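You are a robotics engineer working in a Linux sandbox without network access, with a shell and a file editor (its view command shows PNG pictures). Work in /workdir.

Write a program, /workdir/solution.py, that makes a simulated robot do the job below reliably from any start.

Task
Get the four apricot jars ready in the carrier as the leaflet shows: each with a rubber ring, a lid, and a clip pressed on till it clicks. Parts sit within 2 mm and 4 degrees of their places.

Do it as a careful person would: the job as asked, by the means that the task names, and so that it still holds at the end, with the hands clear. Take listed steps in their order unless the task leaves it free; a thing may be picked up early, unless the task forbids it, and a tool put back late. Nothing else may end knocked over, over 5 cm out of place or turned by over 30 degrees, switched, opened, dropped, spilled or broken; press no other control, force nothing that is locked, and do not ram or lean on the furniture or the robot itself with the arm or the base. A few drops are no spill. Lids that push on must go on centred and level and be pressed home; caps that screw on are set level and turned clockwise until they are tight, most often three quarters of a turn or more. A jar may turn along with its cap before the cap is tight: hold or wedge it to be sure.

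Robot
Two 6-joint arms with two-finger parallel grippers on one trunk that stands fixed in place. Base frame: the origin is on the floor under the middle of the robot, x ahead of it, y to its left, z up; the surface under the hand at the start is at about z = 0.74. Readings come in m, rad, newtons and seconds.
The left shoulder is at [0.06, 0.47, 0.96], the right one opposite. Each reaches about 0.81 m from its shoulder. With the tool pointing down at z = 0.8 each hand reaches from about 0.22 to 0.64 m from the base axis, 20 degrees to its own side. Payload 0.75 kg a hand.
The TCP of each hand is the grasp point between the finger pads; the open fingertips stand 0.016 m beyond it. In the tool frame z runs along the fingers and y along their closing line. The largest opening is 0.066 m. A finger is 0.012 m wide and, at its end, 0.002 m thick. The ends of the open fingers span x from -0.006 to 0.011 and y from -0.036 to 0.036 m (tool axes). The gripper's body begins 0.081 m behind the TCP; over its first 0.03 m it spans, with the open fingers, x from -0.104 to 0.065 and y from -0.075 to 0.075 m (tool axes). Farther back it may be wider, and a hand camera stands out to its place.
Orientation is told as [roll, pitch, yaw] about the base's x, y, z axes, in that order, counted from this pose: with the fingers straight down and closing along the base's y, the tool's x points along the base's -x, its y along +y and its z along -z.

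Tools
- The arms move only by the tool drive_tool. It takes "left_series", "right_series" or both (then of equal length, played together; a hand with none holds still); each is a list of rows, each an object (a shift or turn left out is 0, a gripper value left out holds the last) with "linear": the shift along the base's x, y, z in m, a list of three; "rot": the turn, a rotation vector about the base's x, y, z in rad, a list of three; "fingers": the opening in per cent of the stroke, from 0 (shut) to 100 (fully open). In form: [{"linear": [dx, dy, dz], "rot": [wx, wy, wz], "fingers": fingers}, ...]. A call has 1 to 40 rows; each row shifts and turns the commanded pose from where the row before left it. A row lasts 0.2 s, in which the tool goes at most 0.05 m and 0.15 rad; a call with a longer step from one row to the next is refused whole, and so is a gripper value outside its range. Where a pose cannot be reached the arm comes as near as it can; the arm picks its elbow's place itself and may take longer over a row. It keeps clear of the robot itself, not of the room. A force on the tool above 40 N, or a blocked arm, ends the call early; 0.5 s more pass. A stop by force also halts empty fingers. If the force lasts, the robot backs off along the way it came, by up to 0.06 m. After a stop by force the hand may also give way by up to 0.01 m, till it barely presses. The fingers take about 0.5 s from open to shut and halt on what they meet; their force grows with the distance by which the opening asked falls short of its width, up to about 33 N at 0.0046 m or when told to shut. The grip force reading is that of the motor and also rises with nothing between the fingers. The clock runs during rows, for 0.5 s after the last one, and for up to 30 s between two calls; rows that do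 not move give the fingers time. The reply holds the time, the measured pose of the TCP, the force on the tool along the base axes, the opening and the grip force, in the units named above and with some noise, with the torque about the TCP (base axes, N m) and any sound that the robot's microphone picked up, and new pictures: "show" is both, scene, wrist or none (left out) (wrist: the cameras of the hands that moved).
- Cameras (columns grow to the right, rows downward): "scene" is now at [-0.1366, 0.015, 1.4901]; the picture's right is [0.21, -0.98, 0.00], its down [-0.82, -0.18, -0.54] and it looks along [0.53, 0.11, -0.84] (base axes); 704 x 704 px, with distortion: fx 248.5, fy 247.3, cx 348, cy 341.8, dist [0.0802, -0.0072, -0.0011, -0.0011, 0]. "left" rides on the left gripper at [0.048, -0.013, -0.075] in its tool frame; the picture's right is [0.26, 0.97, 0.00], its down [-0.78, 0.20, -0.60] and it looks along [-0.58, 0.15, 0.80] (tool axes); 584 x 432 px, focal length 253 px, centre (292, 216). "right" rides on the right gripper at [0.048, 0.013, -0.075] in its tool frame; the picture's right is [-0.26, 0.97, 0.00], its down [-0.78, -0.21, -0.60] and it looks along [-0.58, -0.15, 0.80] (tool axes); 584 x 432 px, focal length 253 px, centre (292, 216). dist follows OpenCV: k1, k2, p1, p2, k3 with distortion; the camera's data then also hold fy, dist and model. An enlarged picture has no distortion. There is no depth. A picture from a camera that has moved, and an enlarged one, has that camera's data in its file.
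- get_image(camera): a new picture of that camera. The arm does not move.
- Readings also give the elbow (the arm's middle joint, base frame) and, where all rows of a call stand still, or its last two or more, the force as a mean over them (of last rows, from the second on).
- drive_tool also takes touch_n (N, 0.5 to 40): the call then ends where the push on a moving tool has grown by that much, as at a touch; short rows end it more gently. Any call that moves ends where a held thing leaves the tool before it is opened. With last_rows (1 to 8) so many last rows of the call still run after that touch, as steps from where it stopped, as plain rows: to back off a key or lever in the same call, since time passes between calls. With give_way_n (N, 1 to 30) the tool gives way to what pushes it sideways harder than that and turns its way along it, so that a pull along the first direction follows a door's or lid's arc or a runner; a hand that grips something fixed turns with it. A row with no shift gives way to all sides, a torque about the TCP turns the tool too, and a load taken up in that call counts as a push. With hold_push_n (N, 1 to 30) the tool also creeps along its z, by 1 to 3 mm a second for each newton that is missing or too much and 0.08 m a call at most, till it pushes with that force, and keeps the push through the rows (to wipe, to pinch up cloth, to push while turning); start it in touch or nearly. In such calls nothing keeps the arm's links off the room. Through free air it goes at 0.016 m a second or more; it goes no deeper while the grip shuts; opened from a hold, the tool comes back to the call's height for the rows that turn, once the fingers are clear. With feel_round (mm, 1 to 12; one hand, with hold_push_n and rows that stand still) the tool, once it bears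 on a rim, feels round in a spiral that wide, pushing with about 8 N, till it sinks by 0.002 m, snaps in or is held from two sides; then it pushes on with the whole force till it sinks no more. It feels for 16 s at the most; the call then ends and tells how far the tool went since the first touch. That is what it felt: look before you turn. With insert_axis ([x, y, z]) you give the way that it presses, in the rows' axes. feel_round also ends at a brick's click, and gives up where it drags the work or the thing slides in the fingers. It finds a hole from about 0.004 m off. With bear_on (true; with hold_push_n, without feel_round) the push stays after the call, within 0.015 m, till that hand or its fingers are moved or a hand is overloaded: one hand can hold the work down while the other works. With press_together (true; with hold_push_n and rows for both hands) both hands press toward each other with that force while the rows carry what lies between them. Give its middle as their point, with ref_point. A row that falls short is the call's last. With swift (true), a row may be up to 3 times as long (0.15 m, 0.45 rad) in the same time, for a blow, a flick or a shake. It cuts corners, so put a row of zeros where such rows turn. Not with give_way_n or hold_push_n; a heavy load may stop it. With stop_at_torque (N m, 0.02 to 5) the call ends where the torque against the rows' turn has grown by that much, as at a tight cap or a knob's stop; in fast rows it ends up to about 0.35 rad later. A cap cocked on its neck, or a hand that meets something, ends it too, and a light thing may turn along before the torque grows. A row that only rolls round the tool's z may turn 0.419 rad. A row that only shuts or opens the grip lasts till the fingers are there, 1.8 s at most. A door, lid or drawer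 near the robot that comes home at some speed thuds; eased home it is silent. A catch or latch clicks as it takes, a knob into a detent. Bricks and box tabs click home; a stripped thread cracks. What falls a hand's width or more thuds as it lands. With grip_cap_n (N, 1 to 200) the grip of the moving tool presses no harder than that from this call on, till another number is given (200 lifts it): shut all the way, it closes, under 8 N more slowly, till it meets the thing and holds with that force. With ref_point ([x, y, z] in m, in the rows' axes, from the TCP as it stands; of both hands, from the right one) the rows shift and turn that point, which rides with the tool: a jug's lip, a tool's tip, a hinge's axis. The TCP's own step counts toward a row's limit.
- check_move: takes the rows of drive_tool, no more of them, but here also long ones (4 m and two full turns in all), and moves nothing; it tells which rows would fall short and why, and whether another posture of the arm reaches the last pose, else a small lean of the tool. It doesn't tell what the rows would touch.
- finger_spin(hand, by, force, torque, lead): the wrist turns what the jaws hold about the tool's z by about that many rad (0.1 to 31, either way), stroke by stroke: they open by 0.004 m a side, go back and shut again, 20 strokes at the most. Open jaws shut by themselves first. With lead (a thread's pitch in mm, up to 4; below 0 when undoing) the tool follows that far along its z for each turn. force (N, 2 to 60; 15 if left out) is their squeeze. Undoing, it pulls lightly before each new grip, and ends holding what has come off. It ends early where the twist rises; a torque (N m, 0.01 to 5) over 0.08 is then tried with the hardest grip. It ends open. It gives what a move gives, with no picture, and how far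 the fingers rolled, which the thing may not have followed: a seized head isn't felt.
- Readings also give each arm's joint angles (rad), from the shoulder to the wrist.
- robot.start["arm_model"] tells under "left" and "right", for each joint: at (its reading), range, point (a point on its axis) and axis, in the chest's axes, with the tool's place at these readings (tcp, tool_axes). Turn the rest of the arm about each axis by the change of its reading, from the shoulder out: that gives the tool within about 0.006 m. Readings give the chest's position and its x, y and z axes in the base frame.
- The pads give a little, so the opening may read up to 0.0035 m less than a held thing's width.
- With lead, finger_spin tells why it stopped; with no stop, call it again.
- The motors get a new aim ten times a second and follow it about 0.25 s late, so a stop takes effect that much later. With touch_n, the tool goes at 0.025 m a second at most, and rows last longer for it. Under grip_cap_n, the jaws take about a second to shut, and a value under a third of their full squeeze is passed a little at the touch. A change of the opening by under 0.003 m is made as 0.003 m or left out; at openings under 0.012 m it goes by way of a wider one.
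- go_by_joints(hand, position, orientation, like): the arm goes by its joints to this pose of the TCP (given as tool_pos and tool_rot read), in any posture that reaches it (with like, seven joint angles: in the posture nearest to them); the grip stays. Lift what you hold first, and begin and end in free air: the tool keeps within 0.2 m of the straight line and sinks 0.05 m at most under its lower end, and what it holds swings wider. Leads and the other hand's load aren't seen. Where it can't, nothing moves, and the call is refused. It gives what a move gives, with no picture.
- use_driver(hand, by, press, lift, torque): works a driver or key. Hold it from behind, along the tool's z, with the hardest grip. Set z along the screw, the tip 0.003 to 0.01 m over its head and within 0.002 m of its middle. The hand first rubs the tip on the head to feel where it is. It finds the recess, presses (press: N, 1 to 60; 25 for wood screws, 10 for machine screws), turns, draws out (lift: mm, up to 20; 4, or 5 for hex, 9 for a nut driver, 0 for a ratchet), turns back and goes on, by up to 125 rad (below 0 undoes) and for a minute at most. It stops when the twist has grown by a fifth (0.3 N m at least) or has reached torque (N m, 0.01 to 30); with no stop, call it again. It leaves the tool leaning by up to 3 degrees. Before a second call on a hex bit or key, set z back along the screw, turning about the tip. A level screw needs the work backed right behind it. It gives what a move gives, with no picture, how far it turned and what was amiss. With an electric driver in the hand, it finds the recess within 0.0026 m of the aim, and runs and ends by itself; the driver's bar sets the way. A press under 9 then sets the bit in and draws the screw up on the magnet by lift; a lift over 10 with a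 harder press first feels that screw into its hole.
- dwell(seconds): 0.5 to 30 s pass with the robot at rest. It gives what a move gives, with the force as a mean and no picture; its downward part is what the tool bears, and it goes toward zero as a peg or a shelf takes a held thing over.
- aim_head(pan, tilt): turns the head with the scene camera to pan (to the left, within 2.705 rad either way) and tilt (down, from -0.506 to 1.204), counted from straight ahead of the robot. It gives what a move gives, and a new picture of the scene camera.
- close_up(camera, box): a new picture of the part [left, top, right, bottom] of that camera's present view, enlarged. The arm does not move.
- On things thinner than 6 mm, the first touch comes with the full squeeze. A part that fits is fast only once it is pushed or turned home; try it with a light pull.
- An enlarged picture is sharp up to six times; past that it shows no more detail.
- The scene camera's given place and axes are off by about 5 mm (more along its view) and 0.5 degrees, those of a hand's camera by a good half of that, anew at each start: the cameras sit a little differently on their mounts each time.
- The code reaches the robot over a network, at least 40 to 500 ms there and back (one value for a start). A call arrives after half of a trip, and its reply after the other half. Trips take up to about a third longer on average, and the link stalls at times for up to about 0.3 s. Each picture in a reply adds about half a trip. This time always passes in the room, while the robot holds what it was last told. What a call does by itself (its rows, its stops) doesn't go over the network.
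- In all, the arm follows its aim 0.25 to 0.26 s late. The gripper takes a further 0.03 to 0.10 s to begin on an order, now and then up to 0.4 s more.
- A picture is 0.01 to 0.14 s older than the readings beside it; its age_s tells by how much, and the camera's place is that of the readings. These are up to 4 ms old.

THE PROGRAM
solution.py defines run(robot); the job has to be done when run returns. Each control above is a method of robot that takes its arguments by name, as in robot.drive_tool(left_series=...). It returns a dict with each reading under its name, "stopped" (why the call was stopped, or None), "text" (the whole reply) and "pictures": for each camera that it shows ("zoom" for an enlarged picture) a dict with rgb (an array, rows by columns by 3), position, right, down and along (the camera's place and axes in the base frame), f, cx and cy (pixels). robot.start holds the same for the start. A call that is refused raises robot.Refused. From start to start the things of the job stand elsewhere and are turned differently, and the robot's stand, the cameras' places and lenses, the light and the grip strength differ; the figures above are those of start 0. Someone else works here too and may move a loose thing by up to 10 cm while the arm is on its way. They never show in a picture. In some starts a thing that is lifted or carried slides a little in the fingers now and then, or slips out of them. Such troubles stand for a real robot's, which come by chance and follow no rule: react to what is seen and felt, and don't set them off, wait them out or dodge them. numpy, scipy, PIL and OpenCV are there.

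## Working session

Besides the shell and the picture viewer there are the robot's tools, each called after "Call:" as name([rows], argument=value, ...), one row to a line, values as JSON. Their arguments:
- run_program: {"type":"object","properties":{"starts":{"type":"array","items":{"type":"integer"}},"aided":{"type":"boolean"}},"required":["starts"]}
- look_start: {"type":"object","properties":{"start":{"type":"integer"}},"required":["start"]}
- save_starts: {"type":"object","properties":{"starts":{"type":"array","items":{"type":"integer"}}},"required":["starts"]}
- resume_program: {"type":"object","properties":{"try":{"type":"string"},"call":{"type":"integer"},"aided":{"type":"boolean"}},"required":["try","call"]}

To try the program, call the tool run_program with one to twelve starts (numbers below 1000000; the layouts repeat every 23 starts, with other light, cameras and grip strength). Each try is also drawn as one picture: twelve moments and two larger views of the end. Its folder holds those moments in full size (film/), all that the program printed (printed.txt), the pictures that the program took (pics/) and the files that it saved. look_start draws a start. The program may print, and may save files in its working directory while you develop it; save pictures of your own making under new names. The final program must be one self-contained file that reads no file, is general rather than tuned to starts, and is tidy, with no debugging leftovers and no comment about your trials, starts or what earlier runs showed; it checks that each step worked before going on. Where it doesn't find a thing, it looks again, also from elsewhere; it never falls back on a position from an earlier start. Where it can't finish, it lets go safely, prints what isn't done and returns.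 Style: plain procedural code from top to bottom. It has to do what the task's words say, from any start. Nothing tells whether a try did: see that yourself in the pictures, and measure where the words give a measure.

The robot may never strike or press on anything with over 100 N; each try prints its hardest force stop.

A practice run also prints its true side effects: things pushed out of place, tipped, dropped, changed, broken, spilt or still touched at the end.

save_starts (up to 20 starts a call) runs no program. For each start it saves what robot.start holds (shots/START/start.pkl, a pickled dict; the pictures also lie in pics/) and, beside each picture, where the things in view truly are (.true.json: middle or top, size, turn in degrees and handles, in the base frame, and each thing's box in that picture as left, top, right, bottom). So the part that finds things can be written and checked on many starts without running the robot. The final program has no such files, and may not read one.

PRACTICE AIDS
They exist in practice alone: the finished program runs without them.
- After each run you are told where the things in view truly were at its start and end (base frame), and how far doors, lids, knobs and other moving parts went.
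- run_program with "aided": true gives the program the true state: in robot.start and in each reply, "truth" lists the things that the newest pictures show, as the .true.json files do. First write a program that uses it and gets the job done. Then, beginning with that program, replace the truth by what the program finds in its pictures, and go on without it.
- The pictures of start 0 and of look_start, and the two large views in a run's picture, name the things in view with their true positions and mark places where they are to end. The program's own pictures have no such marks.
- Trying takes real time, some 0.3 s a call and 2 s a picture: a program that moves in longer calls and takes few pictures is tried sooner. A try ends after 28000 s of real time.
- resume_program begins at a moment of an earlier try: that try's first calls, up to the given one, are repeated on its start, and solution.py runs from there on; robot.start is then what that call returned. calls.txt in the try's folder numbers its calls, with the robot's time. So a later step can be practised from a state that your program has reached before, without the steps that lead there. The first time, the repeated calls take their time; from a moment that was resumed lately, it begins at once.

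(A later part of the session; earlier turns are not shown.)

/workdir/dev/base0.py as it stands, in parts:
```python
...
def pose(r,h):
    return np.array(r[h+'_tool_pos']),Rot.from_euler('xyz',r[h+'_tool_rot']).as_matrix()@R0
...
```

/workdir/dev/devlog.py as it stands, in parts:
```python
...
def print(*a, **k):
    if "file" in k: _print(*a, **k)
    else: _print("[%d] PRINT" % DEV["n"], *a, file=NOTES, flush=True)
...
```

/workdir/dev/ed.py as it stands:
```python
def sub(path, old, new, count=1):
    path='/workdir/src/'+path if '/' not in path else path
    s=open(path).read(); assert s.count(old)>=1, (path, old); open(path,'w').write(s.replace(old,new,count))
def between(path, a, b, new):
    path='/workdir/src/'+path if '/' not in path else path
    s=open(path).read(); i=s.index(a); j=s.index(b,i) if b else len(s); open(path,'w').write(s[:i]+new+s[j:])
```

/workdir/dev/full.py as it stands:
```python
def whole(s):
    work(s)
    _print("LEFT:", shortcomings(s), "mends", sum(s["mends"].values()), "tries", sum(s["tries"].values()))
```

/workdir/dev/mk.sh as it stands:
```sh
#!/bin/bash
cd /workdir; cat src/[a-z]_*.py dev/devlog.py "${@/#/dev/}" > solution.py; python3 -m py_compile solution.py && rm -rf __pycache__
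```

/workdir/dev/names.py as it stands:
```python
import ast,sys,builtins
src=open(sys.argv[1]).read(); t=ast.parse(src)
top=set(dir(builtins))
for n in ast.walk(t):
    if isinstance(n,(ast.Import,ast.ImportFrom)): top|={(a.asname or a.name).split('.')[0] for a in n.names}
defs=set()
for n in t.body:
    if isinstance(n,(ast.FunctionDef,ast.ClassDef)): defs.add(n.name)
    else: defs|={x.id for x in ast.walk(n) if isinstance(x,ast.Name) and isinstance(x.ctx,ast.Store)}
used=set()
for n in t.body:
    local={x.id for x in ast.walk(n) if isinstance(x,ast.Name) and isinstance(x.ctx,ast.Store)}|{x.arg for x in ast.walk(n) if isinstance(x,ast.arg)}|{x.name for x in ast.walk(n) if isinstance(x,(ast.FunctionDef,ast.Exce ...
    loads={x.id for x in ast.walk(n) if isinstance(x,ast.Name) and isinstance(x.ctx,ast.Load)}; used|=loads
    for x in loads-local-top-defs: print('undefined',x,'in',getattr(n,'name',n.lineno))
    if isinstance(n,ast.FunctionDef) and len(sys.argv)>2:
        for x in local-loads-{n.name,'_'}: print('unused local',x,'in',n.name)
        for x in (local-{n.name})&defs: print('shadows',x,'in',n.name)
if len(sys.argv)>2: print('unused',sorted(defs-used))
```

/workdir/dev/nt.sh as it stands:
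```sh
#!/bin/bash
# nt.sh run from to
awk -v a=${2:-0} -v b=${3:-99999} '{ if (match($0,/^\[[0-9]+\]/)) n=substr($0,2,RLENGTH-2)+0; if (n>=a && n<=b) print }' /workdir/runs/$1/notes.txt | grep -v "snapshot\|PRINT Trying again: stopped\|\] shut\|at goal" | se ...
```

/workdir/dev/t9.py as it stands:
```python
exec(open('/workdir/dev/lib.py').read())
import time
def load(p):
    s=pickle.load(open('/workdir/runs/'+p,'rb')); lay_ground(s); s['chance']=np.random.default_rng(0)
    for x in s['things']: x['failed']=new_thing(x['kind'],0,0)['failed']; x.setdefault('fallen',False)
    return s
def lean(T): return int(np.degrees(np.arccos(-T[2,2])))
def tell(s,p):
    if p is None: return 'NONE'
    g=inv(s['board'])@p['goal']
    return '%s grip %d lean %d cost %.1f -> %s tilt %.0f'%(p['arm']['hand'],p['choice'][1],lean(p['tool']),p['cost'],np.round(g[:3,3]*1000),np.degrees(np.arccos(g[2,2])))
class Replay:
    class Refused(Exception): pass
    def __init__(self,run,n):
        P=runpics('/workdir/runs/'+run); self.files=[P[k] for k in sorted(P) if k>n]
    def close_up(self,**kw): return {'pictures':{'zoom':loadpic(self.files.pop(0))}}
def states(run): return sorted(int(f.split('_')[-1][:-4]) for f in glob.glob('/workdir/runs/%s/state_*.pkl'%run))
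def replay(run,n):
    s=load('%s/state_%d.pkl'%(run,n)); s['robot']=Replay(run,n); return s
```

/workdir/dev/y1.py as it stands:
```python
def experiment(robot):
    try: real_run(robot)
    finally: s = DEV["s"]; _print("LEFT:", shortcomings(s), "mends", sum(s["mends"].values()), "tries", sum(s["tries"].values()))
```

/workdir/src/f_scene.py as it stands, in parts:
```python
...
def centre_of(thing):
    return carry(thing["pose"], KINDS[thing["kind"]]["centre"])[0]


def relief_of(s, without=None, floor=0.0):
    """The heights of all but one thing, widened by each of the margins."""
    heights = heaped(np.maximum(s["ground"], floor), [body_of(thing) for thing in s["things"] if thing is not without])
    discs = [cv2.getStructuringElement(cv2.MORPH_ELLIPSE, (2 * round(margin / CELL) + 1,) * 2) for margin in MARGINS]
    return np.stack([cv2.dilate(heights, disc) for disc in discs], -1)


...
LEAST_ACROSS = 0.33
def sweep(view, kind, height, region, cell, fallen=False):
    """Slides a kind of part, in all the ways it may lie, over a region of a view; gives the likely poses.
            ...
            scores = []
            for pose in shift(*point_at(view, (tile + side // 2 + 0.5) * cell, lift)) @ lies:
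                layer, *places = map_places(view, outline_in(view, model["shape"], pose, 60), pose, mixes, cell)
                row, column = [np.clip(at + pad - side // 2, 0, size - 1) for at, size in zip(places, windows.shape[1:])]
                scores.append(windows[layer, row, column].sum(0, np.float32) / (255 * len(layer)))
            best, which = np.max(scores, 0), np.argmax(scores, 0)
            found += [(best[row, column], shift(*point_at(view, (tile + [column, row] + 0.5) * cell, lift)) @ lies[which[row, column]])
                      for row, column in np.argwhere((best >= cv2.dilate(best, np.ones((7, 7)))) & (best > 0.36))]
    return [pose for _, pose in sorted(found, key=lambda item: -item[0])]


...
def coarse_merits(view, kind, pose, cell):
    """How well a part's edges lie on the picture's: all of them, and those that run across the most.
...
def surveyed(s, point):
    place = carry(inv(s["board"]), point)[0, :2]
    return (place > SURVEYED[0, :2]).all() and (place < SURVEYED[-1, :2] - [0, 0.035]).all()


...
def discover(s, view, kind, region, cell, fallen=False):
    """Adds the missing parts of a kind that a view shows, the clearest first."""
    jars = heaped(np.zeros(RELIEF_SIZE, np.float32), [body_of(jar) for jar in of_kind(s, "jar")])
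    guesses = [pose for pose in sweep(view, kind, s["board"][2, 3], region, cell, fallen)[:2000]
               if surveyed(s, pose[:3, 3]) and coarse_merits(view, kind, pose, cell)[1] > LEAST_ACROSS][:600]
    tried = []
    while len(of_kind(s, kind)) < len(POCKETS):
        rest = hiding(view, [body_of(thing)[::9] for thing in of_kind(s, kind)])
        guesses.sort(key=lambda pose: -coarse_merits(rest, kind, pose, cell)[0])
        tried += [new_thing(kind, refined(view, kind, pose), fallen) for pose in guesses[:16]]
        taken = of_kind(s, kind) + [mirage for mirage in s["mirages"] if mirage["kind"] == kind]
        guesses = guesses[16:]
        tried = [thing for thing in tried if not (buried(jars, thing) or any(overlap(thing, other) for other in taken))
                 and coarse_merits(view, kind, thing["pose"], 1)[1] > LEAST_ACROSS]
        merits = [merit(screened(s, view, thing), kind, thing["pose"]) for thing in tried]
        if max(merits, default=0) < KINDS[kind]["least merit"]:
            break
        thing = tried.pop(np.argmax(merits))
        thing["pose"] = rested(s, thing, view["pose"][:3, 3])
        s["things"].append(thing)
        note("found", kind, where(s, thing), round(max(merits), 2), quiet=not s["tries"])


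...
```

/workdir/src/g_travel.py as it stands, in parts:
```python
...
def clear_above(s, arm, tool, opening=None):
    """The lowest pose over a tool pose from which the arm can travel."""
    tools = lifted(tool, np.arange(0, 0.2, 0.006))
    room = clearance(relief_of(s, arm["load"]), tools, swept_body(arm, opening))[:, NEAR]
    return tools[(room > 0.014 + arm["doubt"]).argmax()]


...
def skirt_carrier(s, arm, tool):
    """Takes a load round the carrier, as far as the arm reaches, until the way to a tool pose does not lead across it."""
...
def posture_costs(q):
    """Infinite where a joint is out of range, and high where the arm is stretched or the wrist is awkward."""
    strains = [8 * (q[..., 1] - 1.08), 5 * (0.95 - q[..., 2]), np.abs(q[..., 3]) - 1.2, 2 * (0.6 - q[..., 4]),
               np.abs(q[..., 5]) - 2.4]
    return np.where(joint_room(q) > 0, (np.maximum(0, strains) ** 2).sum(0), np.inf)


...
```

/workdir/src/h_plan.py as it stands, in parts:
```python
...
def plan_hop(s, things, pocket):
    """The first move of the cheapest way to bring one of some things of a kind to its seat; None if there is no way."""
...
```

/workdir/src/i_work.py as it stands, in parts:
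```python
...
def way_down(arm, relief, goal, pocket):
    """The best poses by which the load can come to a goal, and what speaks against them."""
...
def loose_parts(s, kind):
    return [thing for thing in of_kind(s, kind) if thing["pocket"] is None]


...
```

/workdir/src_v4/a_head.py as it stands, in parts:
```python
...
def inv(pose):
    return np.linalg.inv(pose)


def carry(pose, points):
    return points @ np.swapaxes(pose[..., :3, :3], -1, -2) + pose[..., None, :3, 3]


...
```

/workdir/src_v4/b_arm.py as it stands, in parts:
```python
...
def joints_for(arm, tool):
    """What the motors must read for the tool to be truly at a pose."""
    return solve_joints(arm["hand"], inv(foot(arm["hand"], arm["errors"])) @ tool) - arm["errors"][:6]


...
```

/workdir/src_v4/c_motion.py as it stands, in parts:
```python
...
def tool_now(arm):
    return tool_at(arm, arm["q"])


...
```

```bash
cd /workdir && cat > /tmp/e.py <<'E'
exec(open('/workdir/dev/ed.py').read())
sub('f_scene.py','''    return [pose for _, pose in sorted(found, key=lambda item: -item[0])]
''','''    found.sort(key=lambda item: -item[0])
    return [pose for _, pose in found[:2000] if coarse_merits(view, kind, pose, cell)[1] > LEAST_ACROSS]
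''')
sub('f_scene.py','''    guesses = [pose for pose in sweep(view, kind, s["board"][2, 3], region, cell, fallen)[:2000]
               if surveyed(s, pose[:3, 3]) and coarse_merits(view, kind, pose, cell)[1] > LEAST_ACROSS][:600]
''','''    guesses = [pose for pose in sweep(view, kind, s["board"][2, 3], region, cell, fallen) if surveyed(s, pose[:3, 3])][:600]
''')
E
python3 /tmp/e.py; cat > /tmp/t.py <<'E'
exec(open('/workdir/dev/t9.py').read())
s=load('039_start66/state_453.pkl')
calls=[]
def travel(s,arm,q,*a,**k):
    arm['q']=q; c=(inv(s['carrier'])@tool_now(arm)@arm['hold'])[:3,3]; print('   via',np.round(c*1000),'lean',lean(tool_now(arm)),'cost %.1f'%posture_costs(q))
for kind,pockets in (('lid',(1,2,3)),):
  for x in loose_parts(s,kind):
    for pocket in pockets:
        p=plan_hop(s,[x],pocket); arm=p['arm']; print(np.round(carry(inv(s['board']),centre_of(x))*1000),pocket,tell(s,p))
        arm.update(load=x,hold=inv(p['grip']['tool']),grip=p['grip'],opening=0.053)
        arm['q']=joints_for(arm,clear_above(s,arm,p['tool']))
        way,cost=way_down(arm,relief_of(s,x),p['goal'],p['pocket'])
        skirt_carrier(s,arm,way[0]@inv(arm['hold'])); arm['load']=None
E
python3 /tmp/t.py
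```

```text
[[-110. -217.    4.]] 1 right grip 9 lean 47 cost 0.8 -> [ 43.  45. 100.] tilt 0
   via [-149.  -36.   59.] lean 18 cost 0.0
   via [-128.  101.   41.] lean 17 cost 0.7
[[-110. -217.    4.]] 2 right grip 4 lean 11 cost 0.6 -> [-45. -44. 100.] tilt 0
[[-110. -217.    4.]] 3 right grip 5 lean 21 cost 0.6 -> [-46.  45. 100.] tilt 0
   via [-160.   -1.   23.] lean 21 cost 0.0
[[  71. -313.    5.]] 1 right grip 9 lean 47 cost 0.8 -> [ 43.  45. 100.] tilt 0
   via [ -92. -130.   54.] lean 45 cost 0.0
   via [-159.  -19.   24.] lean 44 cost 0.0
   via [-121.  105.   36.] lean 45 cost 0.0
[[  71. -313.    5.]] 2 right grip 4 lean 11 cost 0.6 -> [-45. -44. 100.] tilt 0
   via [  -0. -160.   30.] lean 11 cost 0.0
[[  71. -313.    5.]] 3 right grip 5 lean 21 cost 0.6 -> [-46.  45. 100.] tilt 0
   via [-100. -125.   48.] lean 21 cost 0.0
   via [-160.   -1.   24.] lean 21 cost 0.0
[[ 153. -330.    3.]] 1 right grip 9 lean 32 cost 0.6 -> [ 43.  45. 100.] tilt 0
   via [ -71. -143.   58.] lean 34 cost 0.0
   via [-156.  -36.   22.] lean 38 cost 0.0
   via [-126.   99.   40.] lean 42 cost 0.0
[[ 153. -330.    3.]] 2 right grip 8 lean 27 cost 0.9 -> [-45. -44. 100.] tilt 0
   via [  -0. -160.   52.] lean 42 cost 0.1
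[[ 153. -330.    3.]] 3 right grip 8 lean 27 cost 0.9 -> [-46.  45. 100.] tilt 0
   via [ -86. -133.   58.] lean 33 cost 0.0
   via [-160.   -1.   22.] lean 42 cost 0.0
```

```bash
cd /workdir && bash dev/mk.sh full.py y1.py && python3 dev/names.py solution.py x | grep -v shadows | head
```

```text
unused local eye in carrier_shape
unused local eye in leaflet_shape
unused local None in press_home
unused local None in run
unused ['err', 'resume']
```

Call:
run_program(starts=[69,70,71,72,73,74,75,76,77,78,79,89], aided=true)

```text
start 69: the program ran to its end; ended at 1788 s after 900 calls; force stops 0; side effects: none; picture: runs/040_start69/film.png
truly, at the start (base frame, m): jar carrier middle [0.54, 0.025, 0.764], turned -90.0 degrees; apricot jar middle [0.615, 0.225, 0.798], turned -90.0 degrees; rubber ring middle [0.645, -0.14, 0.761], turned -90.0 degrees; tin lid middle [0.694, -0.31, 0.752], turned 29.0 degrees; apricot jar middle [0.622, 0.484, 0.768], turned -4.0 degrees; rubber ring middle [0.645, -0.215, 0.761], turned -90.0 degrees; tin lid middle [0.573, -0.305, 0.754], turned -90.0 degrees; apricot jar middle [0.525, 0.225, 0.798], turned -90.0 degrees; rubber ring middle [0.573, -0.14, 0.761], turned -90.0 degrees; tin lid middle [0.497, -0.305, 0.754], turned -90.0 degrees; apricot jar middle [0.521, 0.347, 0.798], turned -167.0 degrees; rubber ring middle [0.573, -0.215, 0.761], turned -90.0 degrees; tin lid middle [0.497, -0.225, 0.754], turned -90.0 degrees; spring clip middle [0.42, 0.176, 0.753], turned -91.0 degrees; spring clip middle [0.455, 0.26, 0.767], turned -90.0 degrees; spring clip middle [0.439, 0.385, 0.755], turned -113.0 degrees
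truly, at the end (base frame, m): jar carrier middle [0.54, 0.025, 0.764], turned -90.0 degrees; apricot jar middle [0.495, -0.02, 0.806], turned -153.0 degrees; tin lid middle [0.585, -0.02, 0.854], turned 59.0 degrees; apricot jar middle [0.783, 0.464, 0.769], turned -1.0 degrees; rubber ring middle [0.645, -0.215, 0.761], turned -90.0 degrees; tin lid middle [0.495, -0.02, 0.854], turned 23.0 degrees; apricot jar middle [0.585, -0.02, 0.806], turned 116.0 degrees; tin lid middle [0.585, 0.07, 0.854], turned -149.0 degrees; apricot jar middle [0.585, 0.07, 0.806], turned -92.0 degrees; tin lid middle [0.497, -0.225, 0.754], turned -90.0 degrees; spring clip middle [0.42, 0.176, 0.753], turned -91.0 degrees; spring clip middle [0.585, 0.07, 0.854], turned 90.0 degrees; spring clip middle [0.495, -0.02, 0.854], turned 91.0 degrees; spring clip middle [0.585, -0.02, 0.854], turned 91.0 degrees
LEFT: ['the near left pocket has no jar', 'the near left pocket has no ring', 'the near left pocket has no lid', 'the near left pocket has no clip'] mends 10 tries 32
calls 900 pictures 239 real 2283 s cpu 155 s rss 436 MB

start 70: the program ran to its end; ended at 2399 s after 1238 calls; force stops 0; side effects: none; picture: runs/040_start70/film.png
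truly, at the start (base frame, m): jar carrier middle [0.54, -0.025, 0.764], turned -90.0 degrees; apricot jar middle [0.768, 0.247, 0.768], turned -98.0 degrees; rubber ring middle [0.645, -0.19, 0.761], turned -90.0 degrees; tin lid middle [0.656, -0.366, 0.754], turned 5.0 degrees; apricot jar middle [0.546, 0.191, 0.798], turned -89.0 degrees; rubber ring middle [0.645, -0.265, 0.761], turned -90.0 degrees; tin lid middle [0.573, -0.355, 0.754], turned -90.0 degrees; apricot jar middle [0.653, 0.353, 0.798], turned -47.0 degrees; rubber ring middle [0.573, -0.19, 0.761], turned -90.0 degrees; tin lid middle [0.478, -0.388, 0.754], turned 75.0 degrees; apricot jar middle [0.522, 0.285, 0.798], turned -136.0 degrees; rubber ring middle [0.573, -0.265, 0.761], turned -90.0 degrees; tin lid middle [0.477, -0.241, 0.754], turned -12.0 degrees; spring clip middle [0.455, 0.135, 0.767], turned -90.0 degrees; spring clip middle [0.405, 0.31, 0.746], turned -84.0 degrees; spring clip middle [0.455, 0.285, 0.767], turned -90.0 degrees
truly, at the end (base frame, m): jar carrier middle [0.54, -0.025, 0.764], turned -90.0 degrees; apricot jar middle [0.495, 0.02, 0.806], turned -77.0 degrees; tin lid middle [0.495, 0.02, 0.854], turned 3.0 degrees; apricot jar middle [0.586, 0.02, 0.806], turned -32.0 degrees; tin lid middle [0.585, -0.071, 0.854], turned -48.0 degrees; apricot jar middle [0.495, -0.07, 0.806], turned -32.0 degrees; tin lid middle [0.495, -0.071, 0.854], turned -47.0 degrees; apricot jar middle [0.585, -0.071, 0.806], turned -169.0 degrees; tin lid middle [0.586, 0.02, 0.854], turned -87.0 degrees; spring clip middle [0.586, 0.02, 0.854], turned -91.0 degrees; spring clip middle [0.585, -0.071, 0.854], turned 90.0 degrees; spring clip middle [0.495, -0.07,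 0.854], turned 90.0 degrees; spring clip middle [0.495, 0.02, 0.854], turned 90.0 degrees
LEFT: [] mends 22 tries 25
calls 1238 pictures 282 real 3029 s cpu 127 s rss 423 MB

start 71: the program ran to its end; ended at 2212 s after 1035 calls; force stops 0; side effects: none; picture: runs/040_start71/film.png
truly, at the start (base frame, m): jar carrier middle [0.54, 0.075, 0.764], turned -90.0 degrees; apricot jar middle [0.606, 0.537, 0.768], turned 1.0 degrees; rubber ring middle [0.645, -0.09, 0.761], turned -90.0 degrees; tin lid middle [0.678, -0.259, 0.754], turned -23.0 degrees; apricot jar middle [0.615, 0.365, 0.798], turned -90.0 degrees; rubber ring middle [0.645, -0.165, 0.761], turned -90.0 degrees; tin lid middle [0.57, -0.278, 0.754], turned -1.0 degrees; apricot jar middle [0.772, 0.344, 0.768], turned -96.0 degrees; rubber ring middle [0.573, -0.09, 0.761], turned -90.0 degrees; tin lid middle [0.485, -0.271, 0.754], turned -109.0 degrees; apricot jar middle [0.525, 0.365, 0.798], turned -90.0 degrees; rubber ring middle [0.573, -0.165, 0.761], turned -90.0 degrees; tin lid middle [0.428, -0.168, 0.754], turned -120.0 degrees; spring clip middle [0.599, 0.288, 0.755], turned 13.0 degrees; spring clip middle [0.455, 0.31, 0.767], turned -90.0 degrees; spring clip middle [0.397, 0.385, 0.752], turned -18.0 degrees
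truly, at the end (base frame, m): jar carrier middle [0.54, 0.075, 0.764], turned -90.0 degrees; apricot jar middle [0.496, 0.03, 0.806], turned -153.0 degrees; tin lid middle [0.495, 0.119, 0.854], turned 35.0 degrees; apricot jar middle [0.585, 0.12, 0.806], turned 2.0 degrees; tin lid middle [0.585, 0.029, 0.854], turned 104.0 degrees; apricot jar middle [0.495, 0.12, 0.806], turned 170.0 degrees; tin lid middle [0.585, 0.12, 0.854], turned 83.0 degrees; apricot jar middle [0.585, 0.029, 0.806], turned 132.0 degrees; tin lid middle [0.495, 0.03, 0.854], turned 0.0 degrees; spring clip middle [0.496, 0.03, 0.854], turned 90.0 degrees; spring clip middle [0.585, 0.12, 0.854], turned 90.0 degrees; spring clip middle [0.585, 0.029, 0.854], turned 90.0 degrees; spring clip middle [0.495, 0.12, 0.854], turned 90.0 degrees
LEFT: [] mends 11 tries 25
calls 1035 pictures 232 real 2587 s cpu 123 s rss 430 MB

start 72: the program ran to its end; ended at 1925 s after 858 calls; force stops 0; side effects: none; picture: runs/040_start72/film.png
truly, at the start (base frame, m): jar carrier middle [0.54, 0.025, 0.764], turned -90.0 degrees; apricot jar middle [0.614, 0.271, 0.798], turned 31.0 degrees; rubber ring middle [0.645, -0.14, 0.761], turned -90.0 degrees; tin lid middle [0.698, -0.31, 0.752], turned 109.0 degrees; apricot jar middle [0.644, 0.359, 0.798], turned 103.0 degrees; rubber ring middle [0.645, -0.215, 0.761], turned -90.0 degrees; tin lid middle [0.416, -0.2, 0.752], turned 23.0 degrees; apricot jar middle [0.525, 0.225, 0.798], turned -90.0 degrees; rubber ring middle [0.573, -0.14, 0.761], turned -90.0 degrees; tin lid middle [0.555, -0.313, 0.754], turned 61.0 degrees; apricot jar middle [0.513, 0.479, 0.768], turned 3.0 degrees; rubber ring middle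 [0.573, -0.215, 0.761], turned -90.0 degrees; tin lid middle [0.497, -0.225, 0.754], turned -90.0 degrees; spring clip middle [0.455, 0.185, 0.767], turned -90.0 degrees; spring clip middle [0.402, 0.31, 0.751], turned -23.0 degrees; spring clip middle [0.426, 0.375, 0.755], turned 25.0 degrees
truly, at the end (base frame, m): jar carrier middle [0.54, 0.025, 0.764], turned -90.0 degrees; apricot jar middle [0.496, -0.02, 0.806], turned -58.0 degrees; tin lid middle [0.585, 0.07, 0.854], turned 174.0 degrees; apricot jar middle [0.585, 0.07, 0.806], turned 149.0 degrees; tin lid middle [0.586, -0.02, 0.854], turned -131.0 degrees; apricot jar middle [0.585, -0.02, 0.806], turned 45.0 degrees; rubber ring middle [0.585, -0.02, 0.847], turned -135.0 degrees; tin lid middle [0.496, -0.02, 0.854], turned -28.0 degrees; apricot jar middle [0.495, 0.07, 0.806], turned -124.0 degrees; tin lid middle [0.495, 0.069, 0.854], turned -164.0 degrees; spring clip middle [0.495, 0.07, 0.854], turned -90.0 degrees; spring clip middle [0.496, -0.02, 0.854], turned 90.0 degrees; spring clip middle [0.585, 0.07, 0.854], turned 90.0 degrees; spring clip middle [0.585, -0.02, 0.854], turned -90.0 degrees
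LEFT: [] mends 8 tries 20
calls 858 pictures 197 real 2425 s cpu 92 s rss 426 MB

start 73: the program ran to its end; ended at 1988 s after 1052 calls; force stops 0; side effects: none; picture: runs/040_start73/film.png
truly, at the start (base frame, m): jar carrier middle [0.54, -0.025, 0.764], turned -90.0 degrees; apricot jar middle [0.615, 0.207, 0.798], turned -118.0 degrees; rubber ring middle [0.645, -0.19, 0.761], turned -90.0 degrees; tin lid middle [0.614, -0.338, 0.754], turned 175.0 degrees; apricot jar middle [0.763, 0.301, 0.768], turned 90.0 degrees; rubber ring middle [0.645, -0.265, 0.761], turned -90.0 degrees; tin lid middle [0.409, -0.302, 0.751], turned 73.0 degrees; apricot jar middle [0.525, 0.175, 0.798], turned -90.0 degrees; rubber ring middle [0.573, -0.19, 0.761], turned -90.0 degrees; tin lid middle [0.497, -0.355, 0.754], turned -90.0 degrees; apricot jar middle [0.52, 0.301, 0.798], turned 52.0 degrees; rubber ring middle [0.573, -0.265, 0.761], turned -90.0 degrees; tin lid middle [0.497, -0.275, 0.754], turned -90.0 degrees; spring clip middle [0.455, 0.135, 0.767], turned -90.0 degrees; spring clip middle [0.354, 0.221, 0.746], turned -89.0 degrees; spring clip middle [0.431, 0.323, 0.755], turned 28.0 degrees
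truly, at the end (base frame, m): jar carrier middle [0.54, -0.025, 0.764], turned -90.0 degrees; apricot jar middle [0.495, -0.07, 0.806], turned -176.0 degrees; tin lid middle [0.495, 0.019, 0.854], turned -81.0 degrees; apricot jar middle [0.495, 0.019, 0.806], turned -78.0 degrees; tin lid middle [0.585, 0.019, 0.854], turned -63.0 degrees; apricot jar middle [0.586, -0.071, 0.806], turned 134.0 degrees; tin lid middle [0.586, -0.071, 0.854], turned -179.0 degrees; apricot jar middle [0.584, 0.019, 0.806], turned 114.0 degrees; tin lid middle [0.495, -0.071, 0.854], turned -44.0 degrees; spring clip middle [0.495, 0.019, 0.854], turned -90.0 degrees; spring clip middle [0.495, -0.07, 0.854], turned 91.0 degrees; spring clip middle [0.584, 0.019, 0.854], turned 90.0 degrees; spring clip middle [0.586, -0.071, 0.854], turned -91.0 degrees
LEFT: [] mends 15 tries 22
calls 1052 pictures 236 real 2501 s cpu 111 s rss 429 MB

start 74: the program ran to its end; ended at 1825 s after 895 calls; force stops 0; side effects: none; picture: runs/040_start74/film.png
truly, at the start (base frame, m): jar carrier middle [0.54, 0.025, 0.764], turned -90.0 degrees; apricot jar middle [0.676, 0.302, 0.798], turned 141.0 degrees; rubber ring middle [0.645, -0.14, 0.761], turned -90.0 degrees; tin lid middle [0.668, -0.293, 0.754], turned -115.0 degrees; apricot jar middle [0.559, 0.319, 0.798], turned 167.0 degrees; rubber ring middle [0.645, -0.215, 0.761], turned -90.0 degrees; tin lid middle [0.573, -0.305, 0.754], turned -90.0 degrees; apricot jar middle [0.525, 0.225, 0.798], turned -90.0 degrees; rubber ring middle [0.573, -0.14, 0.761], turned -90.0 degrees; tin lid middle [0.497, -0.305, 0.754], turned -90.0 degrees; apricot jar middle [0.639, 0.486, 0.769], turned 177.0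 degrees; rubber ring middle [0.573, -0.215, 0.761], turned -90.0 degrees; tin lid middle [0.419, -0.207, 0.753], turned 116.0 degrees; spring clip middle [0.454, 0.234, 0.755], turned 32.0 degrees; spring clip middle [0.305, 0.216, 0.746], turned -168.0 degrees; spring clip middle [0.474, 0.346, 0.755], turned 99.0 degrees
truly, at the end (base frame, m): jar carrier middle [0.54, 0.025, 0.764], turned -90.0 degrees; apricot jar middle [0.585, 0.07, 0.806], turned 156.0 degrees; tin lid middle [0.495, -0.02, 0.854], turned -10.0 degrees; apricot jar middle [0.585, -0.021, 0.806], turned 63.0 degrees; tin lid middle [0.584, 0.07, 0.854], turned 1.0 degrees; apricot jar middle [0.495, -0.02, 0.806], turned 166.0 degrees; tin lid middle [0.495, 0.07, 0.854], turned -151.0 degrees; apricot jar middle [0.495, 0.07, 0.806], turned 80.0 degrees; tin lid middle [0.585, -0.02, 0.854], turned -33.0 degrees; spring clip middle [0.585, 0.07, 0.854], turned 90.0 degrees; spring clip middle [0.495, 0.07, 0.854], turned 89.0 degrees; spring clip middle [0.495, -0.02, 0.854], turned 90.0 degrees; spring clip middle [0.585, -0.021, 0.854], turned -90.0 degrees
LEFT: [] mends 10 tries 20
calls 895 pictures 199 real 2275 s cpu 91 s rss 431 MB

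start 75: the program ran to its end; ended at 2309 s after 1095 calls; force stops 0; side effects: none; picture: runs/040_start75/film.png
truly, at the start (base frame, m): jar carrier middle [0.54, 0.025, 0.764], turned -90.0 degrees; apricot jar middle [0.612, 0.236, 0.798], turned -2.0 degrees; rubber ring middle [0.645, -0.14, 0.761], turned -90.0 degrees; tin lid middle [0.691, -0.298, 0.753], turned -84.0 degrees; apricot jar middle [0.657, 0.36, 0.798], turned 112.0 degrees; rubber ring middle [0.645, -0.215, 0.761], turned -90.0 degrees; tin lid middle [0.573, -0.305, 0.754], turned -90.0 degrees; apricot jar middle [0.525, 0.225, 0.798], turned -90.0 degrees; rubber ring middle [0.573, -0.14, 0.761], turned -90.0 degrees; tin lid middle [0.497, -0.305, 0.754], turned -90.0 degrees; apricot jar middle [0.553, 0.348, 0.798], turned -104.0 degrees; rubber ring middle [0.573, -0.215, 0.761], turned -90.0 degrees; tin lid middle [0.44, -0.212, 0.754], turned -81.0 degrees; spring clip middle [0.455, 0.185, 0.767], turned -90.0 degrees; spring clip middle [0.455, 0.26, 0.767], turned -90.0 degrees; spring clip middle [0.487, 0.388, 0.755], turned -72.0 degrees
truly, at the end (base frame, m): jar carrier middle [0.54, 0.025, 0.764], turned -90.0 degrees; apricot jar middle [0.495, -0.02, 0.806], turned 57.0 degrees; tin lid middle [0.585, -0.021, 0.854], turned -39.0 degrees; apricot jar middle [0.586, 0.07, 0.806], turned 156.0 degrees; tin lid middle [0.495, 0.069, 0.854], turned -111.0 degrees; apricot jar middle [0.496, 0.069, 0.806], turned 78.0 degrees; tin lid middle [0.494, -0.021, 0.854], turned -46.0 degrees; apricot jar middle [0.585, -0.02, 0.806], turned -151.0 degrees; tin lid middle [0.586, 0.069, 0.854], turned 9.0 degrees; spring clip middle [0.496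, 0.069, 0.854], turned -90.0 degrees; spring clip middle [0.586, 0.07, 0.854], turned -90.0 degrees; spring clip middle [0.495, -0.02, 0.854], turned 90.0 degrees; spring clip middle [0.585, -0.02, 0.854], turned 90.0 degrees
LEFT: [] mends 19 tries 20
calls 1095 pictures 240 real 2969 s cpu 106 s rss 429 MB

start 76: the program ran to its end; ended at 2168 s after 1077 calls; force stops 0; side effects: none; picture: runs/040_start76/film.png
truly, at the start (base frame, m): jar carrier middle [0.54, 0.025, 0.764], turned -90.0 degrees; apricot jar middle [0.615, 0.225, 0.798], turned -90.0 degrees; rubber ring middle [0.645, -0.14, 0.761], turned -90.0 degrees; tin lid middle [0.645, -0.305, 0.754], turned -90.0 degrees; apricot jar middle [0.613, 0.392, 0.798], turned -176.0 degrees; rubber ring middle [0.645, -0.215, 0.761], turned -90.0 degrees; tin lid middle [0.573, -0.305, 0.754], turned -90.0 degrees; apricot jar middle [0.525, 0.225, 0.798], turned -90.0 degrees; rubber ring middle [0.573, -0.14, 0.761], turned -90.0 degrees; tin lid middle [0.497, -0.305, 0.754], turned -90.0 degrees; apricot jar middle [0.523, 0.48, 0.768], turned 2.0 degrees; rubber ring middle [0.573, -0.215, 0.761], turned -90.0 degrees; tin lid middle [0.415, -0.194, 0.752], turned -166.0 degrees; spring clip middle [0.455, 0.185, 0.767], turned -90.0 degrees; spring clip middle [0.464, 0.292, 0.755], turned 173.0 degrees; spring clip middle [0.421, 0.39, 0.753], turned -66.0 degrees
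truly, at the end (base frame, m): jar carrier middle [0.54, 0.025, 0.764], turned -90.0 degrees; apricot jar middle [0.494, -0.021, 0.806], turned -86.0 degrees; tin lid middle [0.494, -0.02, 0.854], turned -107.0 degrees; apricot jar middle [0.584, 0.07, 0.806], turned -115.0 degrees; tin lid middle [0.495, 0.069, 0.854], turned 31.0 degrees; apricot jar middle [0.585, -0.02, 0.806], turned 44.0 degrees; tin lid middle [0.584, 0.069, 0.854], turned 31.0 degrees; apricot jar middle [0.495, 0.07, 0.806], turned -81.0 degrees; tin lid middle [0.585, -0.02, 0.854], turned 74.0 degrees; spring clip middle [0.584, 0.07, 0.854], turned -91.0 degrees; spring clip middle [0.494, -0.021, 0.854], turned 90.0 degrees; spring clip middle [0.495, 0.07, 0.854], turned 90.0 degrees; spring clip middle [0.585, -0.02, 0.854], turned 90.0 degrees
LEFT: [] mends 15 tries 20
calls 1077 pictures 225 real 2700 s cpu 102 s rss 420 MB

start 77: the program ran to its end; ended at 1845 s after 971 calls; force stops 0; side effects: none; picture: runs/040_start77/film.png
truly, at the start (base frame, m): jar carrier middle [0.54, 0.025, 0.764], turned -90.0 degrees; apricot jar middle [0.53, 0.314, 0.798], turned -62.0 degrees; rubber ring middle [0.645, -0.14, 0.761], turned -90.0 degrees; tin lid middle [0.645, -0.305, 0.754], turned -90.0 degrees; apricot jar middle [0.64, 0.225, 0.798], turned 50.0 degrees; rubber ring middle [0.645, -0.215, 0.761], turned -90.0 degrees; tin lid middle [0.573, -0.305, 0.754], turned -90.0 degrees; apricot jar middle [0.525, 0.225, 0.798], turned -90.0 degrees; rubber ring middle [0.573, -0.14, 0.761], turned -90.0 degrees; tin lid middle [0.497, -0.305, 0.754], turned -90.0 degrees; apricot jar middle [0.656, 0.478, 0.769], turned -5.0 degrees; rubber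 ring middle [0.573, -0.215, 0.761], turned -90.0 degrees; tin lid middle [0.473, -0.22, 0.754], turned -79.0 degrees; spring clip middle [0.552, 0.418, 0.752], turned 11.0 degrees; spring clip middle [0.395, 0.318, 0.755], turned -119.0 degrees; spring clip middle [0.406, 0.235, 0.753], turned 42.0 degrees
truly, at the end (base frame, m): jar carrier middle [0.54, 0.025, 0.764], turned -90.0 degrees; apricot jar middle [0.585, -0.019, 0.806], turned 105.0 degrees; tin lid middle [0.495, -0.019, 0.854], turned -29.0 degrees; apricot jar middle [0.585, 0.07, 0.806], turned 80.0 degrees; tin lid middle [0.495, 0.071, 0.854], turned -2.0 degrees; apricot jar middle [0.495, -0.019, 0.806], turned 2.0 degrees; tin lid middle [0.585, 0.069, 0.854], turned 16.0 degrees; apricot jar middle [0.495, 0.071, 0.806], turned -62.0 degrees; tin lid middle [0.585, -0.019, 0.854], turned 13.0 degrees; spring clip middle [0.585, 0.07, 0.854], turned 90.0 degrees; spring clip middle [0.495, 0.071, 0.854], turned -91.0 degrees; spring clip middle [0.495, -0.019, 0.854], turned 90.0 degrees; spring clip middle [0.585, -0.019, 0.854], turned 91.0 degrees
LEFT: [] mends 11 tries 23
calls 971 pictures 226 real 2334 s cpu 107 s rss 425 MB

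start 78: the program ran to its end; ended at 1956 s after 920 calls; force stops 0; side effects: none; picture: runs/040_start78/film.png
truly, at the start (base frame, m): jar carrier middle [0.54, 0.125, 0.764], turned -90.0 degrees; apricot jar middle [0.615, 0.325, 0.798], turned -90.0 degrees; rubber ring middle [0.645, -0.04, 0.761], turned -90.0 degrees; tin lid middle [0.645, -0.205, 0.754], turned -90.0 degrees; apricot jar middle [0.681, 0.474, 0.798], turned 107.0 degrees; rubber ring middle [0.645, -0.115, 0.761], turned -90.0 degrees; tin lid middle [0.573, -0.205, 0.754], turned -90.0 degrees; apricot jar middle [0.525, 0.325, 0.798], turned -90.0 degrees; rubber ring middle [0.573, -0.04, 0.761], turned -90.0 degrees; tin lid middle [0.497, -0.205, 0.754], turned -90.0 degrees; apricot jar middle [0.532, 0.501, 0.798], turned 97.0 degrees; rubber ring middle [0.573, -0.115, 0.761], turned -90.0 degrees; tin lid middle [0.411, -0.141, 0.751], turned -116.0 degrees; spring clip middle [0.408, 0.321, 0.752], turned -29.0 degrees; spring clip middle [0.401, 0.498, 0.746], turned -92.0 degrees; spring clip middle [0.466, 0.399, 0.755], turned -173.0 degrees
truly, at the end (base frame, m): jar carrier middle [0.54, 0.125, 0.764], turned -90.0 degrees; apricot jar middle [0.586, 0.169, 0.806], turned -152.0 degrees; tin lid middle [0.586, 0.169, 0.854], turned 164.0 degrees; apricot jar middle [0.495, 0.17, 0.806], turned 61.0 degrees; tin lid middle [0.495, 0.17, 0.854], turned -134.0 degrees; apricot jar middle [0.496, 0.081, 0.806], turned -124.0 degrees; tin lid middle [0.496, 0.08, 0.854], turned -166.0 degrees; apricot jar middle [0.586, 0.08, 0.806], turned -38.0 degrees; tin lid middle [0.586, 0.08, 0.854], turned -58.0 degrees; spring clip middle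 [0.586, 0.169, 0.854], turned 90.0 degrees; spring clip middle [0.495, 0.17, 0.854], turned 90.0 degrees; spring clip middle [0.586, 0.08, 0.854], turned 91.0 degrees; spring clip middle [0.496, 0.081, 0.854], turned 90.0 degrees
LEFT: [] mends 10 tries 22
calls 920 pictures 215 real 2337 s cpu 98 s rss 422 MB

start 79: the program ran to its end; ended at 2041 s after 1053 calls; force stops 0; side effects: none; picture: runs/040_start79/film.png
truly, at the start (base frame, m): jar carrier middle [0.54, 0.025, 0.764], turned -90.0 degrees; apricot jar middle [0.763, 0.336, 0.768], turned -90.0 degrees; rubber ring middle [0.645, -0.14, 0.761], turned -90.0 degrees; tin lid middle [0.687, -0.291, 0.754], turned 3.0 degrees; apricot jar middle [0.603, 0.313, 0.798], turned -164.0 degrees; rubber ring middle [0.645, -0.215, 0.761], turned -90.0 degrees; tin lid middle [0.608, -0.309, 0.754], turned 70.0 degrees; apricot jar middle [0.525, 0.225, 0.798], turned -90.0 degrees; rubber ring middle [0.573, -0.14, 0.761], turned -90.0 degrees; tin lid middle [0.497, -0.305, 0.754], turned -90.0 degrees; apricot jar middle [0.525, 0.315, 0.798], turned -90.0 degrees; rubber ring middle [0.573, -0.215, 0.761], turned -90.0 degrees; tin lid middle [0.415, -0.212, 0.752], turned -11.0 degrees; spring clip middle [0.455, 0.185, 0.767], turned -90.0 degrees; spring clip middle [0.398, 0.359, 0.746], turned -89.0 degrees; spring clip middle [0.485, 0.397, 0.755], turned 167.0 degrees
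truly, at the end (base frame, m): jar carrier middle [0.54, 0.025, 0.764], turned -90.0 degrees; apricot jar middle [0.494, 0.069, 0.806], turned -144.0 degrees; tin lid middle [0.585, -0.02, 0.854], turned 21.0 degrees; apricot jar middle [0.495, -0.02, 0.806], turned -150.0 degrees; tin lid middle [0.495, 0.069, 0.854], turned 161.0 degrees; apricot jar middle [0.584, -0.02, 0.806], turned 152.0 degrees; tin lid middle [0.495, -0.021, 0.854], turned 31.0 degrees; apricot jar middle [0.584, 0.07, 0.806], turned -179.0 degrees; tin lid middle [0.585, 0.07, 0.854], turned -130.0 degrees; spring clip middle [0.495, -0.02, 0.854], turned -90.0 degrees; spring clip middle [0.494, 0.069, 0.854], turned 90.0 degrees; spring clip middle [0.584, 0.07, 0.854], turned 89.0 degrees; spring clip middle [0.584, -0.02, 0.854], turned 90.0 degrees
LEFT: [] mends 15 tries 22
calls 1053 pictures 231 real 2537 s cpu 108 s rss 429 MB

start 89: the program ran to its end; ended at 2086 s after 945 calls; force stops 0; side effects: none; picture: runs/040_start89/film.png
truly, at the start (base frame, m): jar carrier middle [0.54, -0.075, 0.764], turned -90.0 degrees; apricot jar middle [0.615, 0.125, 0.798], turned -90.0 degrees; rubber ring middle [0.645, -0.24, 0.761], turned -90.0 degrees; tin lid middle [0.693, -0.405, 0.752], turned -96.0 degrees; apricot jar middle [0.604, 0.269, 0.798], turned -133.0 degrees; rubber ring middle [0.645, -0.315, 0.761], turned -90.0 degrees; tin lid middle [0.61, -0.388, 0.754], turned -173.0 degrees; apricot jar middle [0.525, 0.125, 0.798], turned -90.0 degrees; rubber ring middle [0.573, -0.24, 0.761], turned -90.0 degrees; tin lid middle [0.497, -0.405, 0.754], turned -90.0 degrees; apricot jar middle [0.514, 0.295, 0.798], turned -7.0 degrees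; rubber ring middle [0.573, -0.315, 0.761], turned -90.0 degrees; tin lid middle [0.429, -0.292, 0.754], turned -176.0 degrees; spring clip middle [0.45, 0.066, 0.755], turned -54.0 degrees; spring clip middle [0.399, 0.221, 0.746], turned -89.0 degrees; spring clip middle [0.491, 0.212, 0.755], turned 42.0 degrees
truly, at the end (base frame, m): jar carrier middle [0.54, -0.075, 0.764], turned -90.0 degrees; apricot jar middle [0.495, -0.029, 0.806], turned -75.0 degrees; tin lid middle [0.585, -0.03, 0.854], turned -40.0 degrees; apricot jar middle [0.494, -0.12, 0.806], turned 107.0 degrees; tin lid middle [0.585, -0.121, 0.854], turned -98.0 degrees; apricot jar middle [0.585, -0.03, 0.806], turned -122.0 degrees; tin lid middle [0.494, -0.12, 0.854], turned -179.0 degrees; apricot jar middle [0.585, -0.12, 0.806], turned 142.0 degrees; tin lid middle [0.495, -0.03, 0.854], turned 124.0 degrees; spring clip middle [0.585, -0.03, 0.854], turned 89.0 degrees; spring clip middle [0.494, -0.12, 0.854], turned 90.0 degrees; spring clip middle [0.495, -0.029, 0.854], turned 90.0 degrees; spring clip middle [0.585, -0.12, 0.854], turned -89.0 degrees
LEFT: [] mends 9 tries 22
calls 945 pictures 211 real 2526 s cpu 106 s rss 407 MB
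```

```bash
cd /workdir; W=170 bash dev/nt.sh 040_start69 130 480 | head -70; grep -h "PRINT\|STOPPED" runs/040_*/notes.txt | sed 's/^\[[0-9]*\] //' | sort | uniq -c | sort -rn
```

```text
[134] see jar 0.86 moved (0.8 -1.2 -0.4) err (0.7 -0.1 -0.4) tilt 0/0 
[134] inspect jar (1.6 0.4) 0.4 TRUE (-0.0 -1.0 0.0) tilt 0 yaw 115
[138] SEAT 0 0.73 j(-0.1 -1.2) tw 0.0 TRUE (-0 -1 0.0) tilt 0 yaw 115
[141] see jar 0.86 moved (0.1 -0.0 0.2) err (0.2 0.1 -0.6) tilt 0/0 
[141] PLAN jar 1 @-19,322,48 t0 left 13 17 tilt 30 cost 0.1 seat
[144] hover jar 0.70/0.71 moved (-0.2 -0.1 0.3) err (0.0 -0.0 -0.3) tilt 0/0 
[155] hold jar 0.60/0.59 (0.9 -1.2 0.5 4.4 0.5 -2.6) err (0.0 0.3 -0.3) tilt 0/0 
[166] see jar 0.78 moved (-0.1 0.1 -0.4) err (-0.1 0.1 -0.4) tilt 0/0 
[166] inspect jar (0.1 0.4) 0.0 TRUE (-0.0 0.0 0.0) tilt 0 yaw -92
[170] SEAT 1 0.75 j(-0.5 0.2) tw 0.0 TRUE (-0 0 0.0) tilt 0 yaw -92
[173] see jar 0.82 moved (-0.4 -0.3 0.2) err (-0.2 -0.0 -0.2) tilt 0/0 
[173] PLAN jar 2 @75,200,49 t0 left 13 2 tilt 30 cost 0.1 seat
[176] hover jar 0.77/0.77 moved (0.1 -0.2 -0.2) err (-0.0 -0.2 -0.5) tilt 0/0 
[188] hold jar 0.41/0.44 (-0.4 -1.0 -1.9 2.9 11.7 -1.7) err (-0.3 0.5 2.4) tilt 1/0 
[201] landed 2.0 (0.4 -0.5 1.0)
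[206] see jar 0.77 moved (0.8 -0.3 -0.6) err (-0.2 -0.4 -0.6) tilt 0/0 
[206] inspect jar (0.8 0.6) 0.0 TRUE (1.0 0.0 0.0) tilt 0 yaw -153
[210] SEAT 2 0.68 j(0.5 -0.1) tw 0.0 TRUE (1 0 0.0) tilt 0 yaw -153
[213] see jar 0.63 moved (0.0 -0.4 -0.7) err (-0.0 0.1 -0.6) tilt 90/90 
[213] PLAN jar 3 @82,459,18 t90 left 40 5 tilt 47 cost 1.7 seat
[216] hover jar 0.50/0.50 moved (0.2 0.4 0.5) err (0.1 0.5 -0.0) tilt 90/90 
[227] STOPPED stopped in row 8 (left hand): the held thing left the tool
[228] PRINT Setback: stopped in row 8 (left hand): the held thing left the tool
[233] found jar @243,439,19 t90 0.8
[236] see jar 0.83 moved (0.5 0.2 -0.5) err (0.7 0.2 -1.5) tilt 90/90 
[236] PRINT Setback: no grip reaches the jar
[243] see jar 0.83 moved (0.2 0.1 0.1) err (1.0 0.3 -1.4) tilt 90/90 
[243] PRINT Setback: no grip reaches the jar
[250] see jar 0.83 moved (-0.2 -0.2 -0.2) err (0.8 0.2 -1.6) tilt 90/90 
[250] PRINT Setback: no grip reaches the jar
[257] see jar 0.82 moved (-0.2 -0.1 0.1) err (0.6 0.1 -1.5) tilt 90/90 
[257] PRINT Setback: no grip reaches the jar
[264] see jar 0.83 moved (0.2 0.2 -0.3) err (0.7 0.2 -1.8) tilt 90/90 
[264] PRINT Setback: no grip reaches the jar
[271] see jar 0.82 moved (-0.2 0.0 0.4) err (0.6 0.3 -1.4) tilt 90/90 
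[271] PRINT Setback: no grip reaches the jar
[278] see jar 0.84 moved (0.0 0.1 -0.1) err (0.6 0.4 -1.5) tilt 90/90 
[278] PRINT Setback: no grip reaches the jar
[285] see jar 0.81 moved (-0.0 0.0 -0.1) err (0.6 0.4 -1.6) tilt 90/90 
[285] PRINT Setback: no grip reaches the jar
[292] see jar 0.82 moved (-0.3 -0.0 0.1) err (0.3 0.4 -1.5) tilt 90/90 
[292] PRINT Setback: no grip reaches the jar
[299] see jar 0.81 moved (0.2 -0.2 -0.1) err (0.6 0.2 -1.6) tilt 90/90 
[299] PRINT Setback: no grip reaches the jar
[306] see jar 0.82 moved (-0.0 0.5 -0.0) err (0.5 0.7 -1.6) tilt 90/90 
[306] PRINT Setback: no grip reaches the jar
[313] see jar 0.82 moved (0.0 -0.2 0.2) err (0.6 0.5 -1.4) tilt 90/90 
[313] PRINT Setback: no grip reaches the jar
[320] see jar 0.82 moved (-0.0 0.0 -0.1) err (0.5 0.5 -1.5) tilt 90/90 
[320] PRINT Setback: no grip reaches the jar
[327] see jar 0.83 moved (0.2 -0.3 -0.1) err (0.8 0.1 -1.6) tilt 90/90 
[327] PRINT Setback: no grip reaches the jar
[334] see jar 0.81 moved (-0.3 -0.0 -0.1) err (0.5 0.1 -1.7) tilt 90/90 
[334] PRINT Setback: no grip reaches the jar
[341] see ring 0.91 moved (-1.1 0.5 1.1) err (0.2 0.1 -0.5) tilt 0/0 
[341] PLAN ring 0 @33,-240,12 t0 right 16 23 tilt 43 cost 0.6 seat
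[344] hover ring 0.77/0.77 moved (0.1 -0.1 -0.1) err (0.3 0.0 -0.5) tilt 0/0 
[351] hold ring 0.61/0.64 (-0.7 -0.6 0.6 20.4 -11.2 34.1) err (0.5 0.6 -1.1) tilt 7/8 
[351] base jar 0.70 108 (0.0 -0.5 -0.2) err (-1.0 -0.7 -0.2) tilt 0/0 
[364] landed 2.0 (-0.7 0.1 0.3)
[369] see ring 0.78 moved (-0.5 -1.7 5.2) err (0.5 0.0 -1.2) tilt 13/13 
[369] inspect ring (1.8 5.2) 13.5 TRUE (-1.0 -3.0 6.4) tilt 13 yaw -134
[369] PRINT Setback: the ring does not sit right
[376] see ring 0.75 moved (-0.2 -0.1 -0.0) err (0.3 -0.0 -1.2) tilt 13/13 
[384] recentre ring 0 (0.1 1.0 0.0) twist 0.0 left tilt 43 closing [0.49 0.87] F [ 2. -3.  0.] open 53.6
[391] landed 1.8 (0.2 0.0 -0.6)
[396] see ring 0.70 moved (0.3 0.1 -0.4) err (-0.6 -0.1 -0.8) tilt 0/0 
[396] inspect ring (0.3 0.4) 0.0 TRUE (1.0 0.0 0.4) tilt 0 yaw -134
[400] SEAT 0 0.83 j(-0.5 0.3) r(0.7 0.1) tw 0.0 TRUE (-0 0 0.0) (1 0 0.4) tilt 0 yaw -134
[403] see ring 0.92 moved (-1.2 0.3 1.1) err (0.2 0.1 -0.6) tilt 0/0 
     15 PRINT Setback: no grip reaches the jar
     11 PRINT All four jars are ready in the carrier.
      4 PRINT Setback: the ring does not sit right
      1 STOPPED stopped in row 8 (left hand): the held thing left the tool; the commanded pose is now the measured one
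      1 STOPPED stopped in row 5 (left hand): the held thing left the tool; the commanded pose is now the measured one
      1 STOPPED stopped in row 13 (right hand): the held thing left the tool; the commanded pose is now the measured one
      1 STOPPED stopped in row 13 (left hand): the held thing left the tool; the commanded pose is now the measured one
      1 PRINT Setback: the lid is no longer there
      1 PRINT Setback: the lid does not sit right
      1 PRINT Setback: the jar is not where it seemed to be
      1 PRINT Setback: the jar does not go into its place
      1 PRINT Setback: stopped in row 8 (left hand): the held thing left the tool; the commanded pose is now the measured one
      1 PRINT Setback: stopped in row 5 (left hand): the held thing left the tool; the commanded pose is now the measured one
      1 PRINT Setback: stopped in row 13 (right hand): the held thing left the tool; the commanded pose is now the measured one
      1 PRINT Setback: stopped in row 13 (left hand): the held thing left the tool; the commanded pose is now the measured one
      1 PRINT Not done: the near left pocket has no jar; the near left pocket has no ring; the near left pocket has no lid; the near left pocket has no clip
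```

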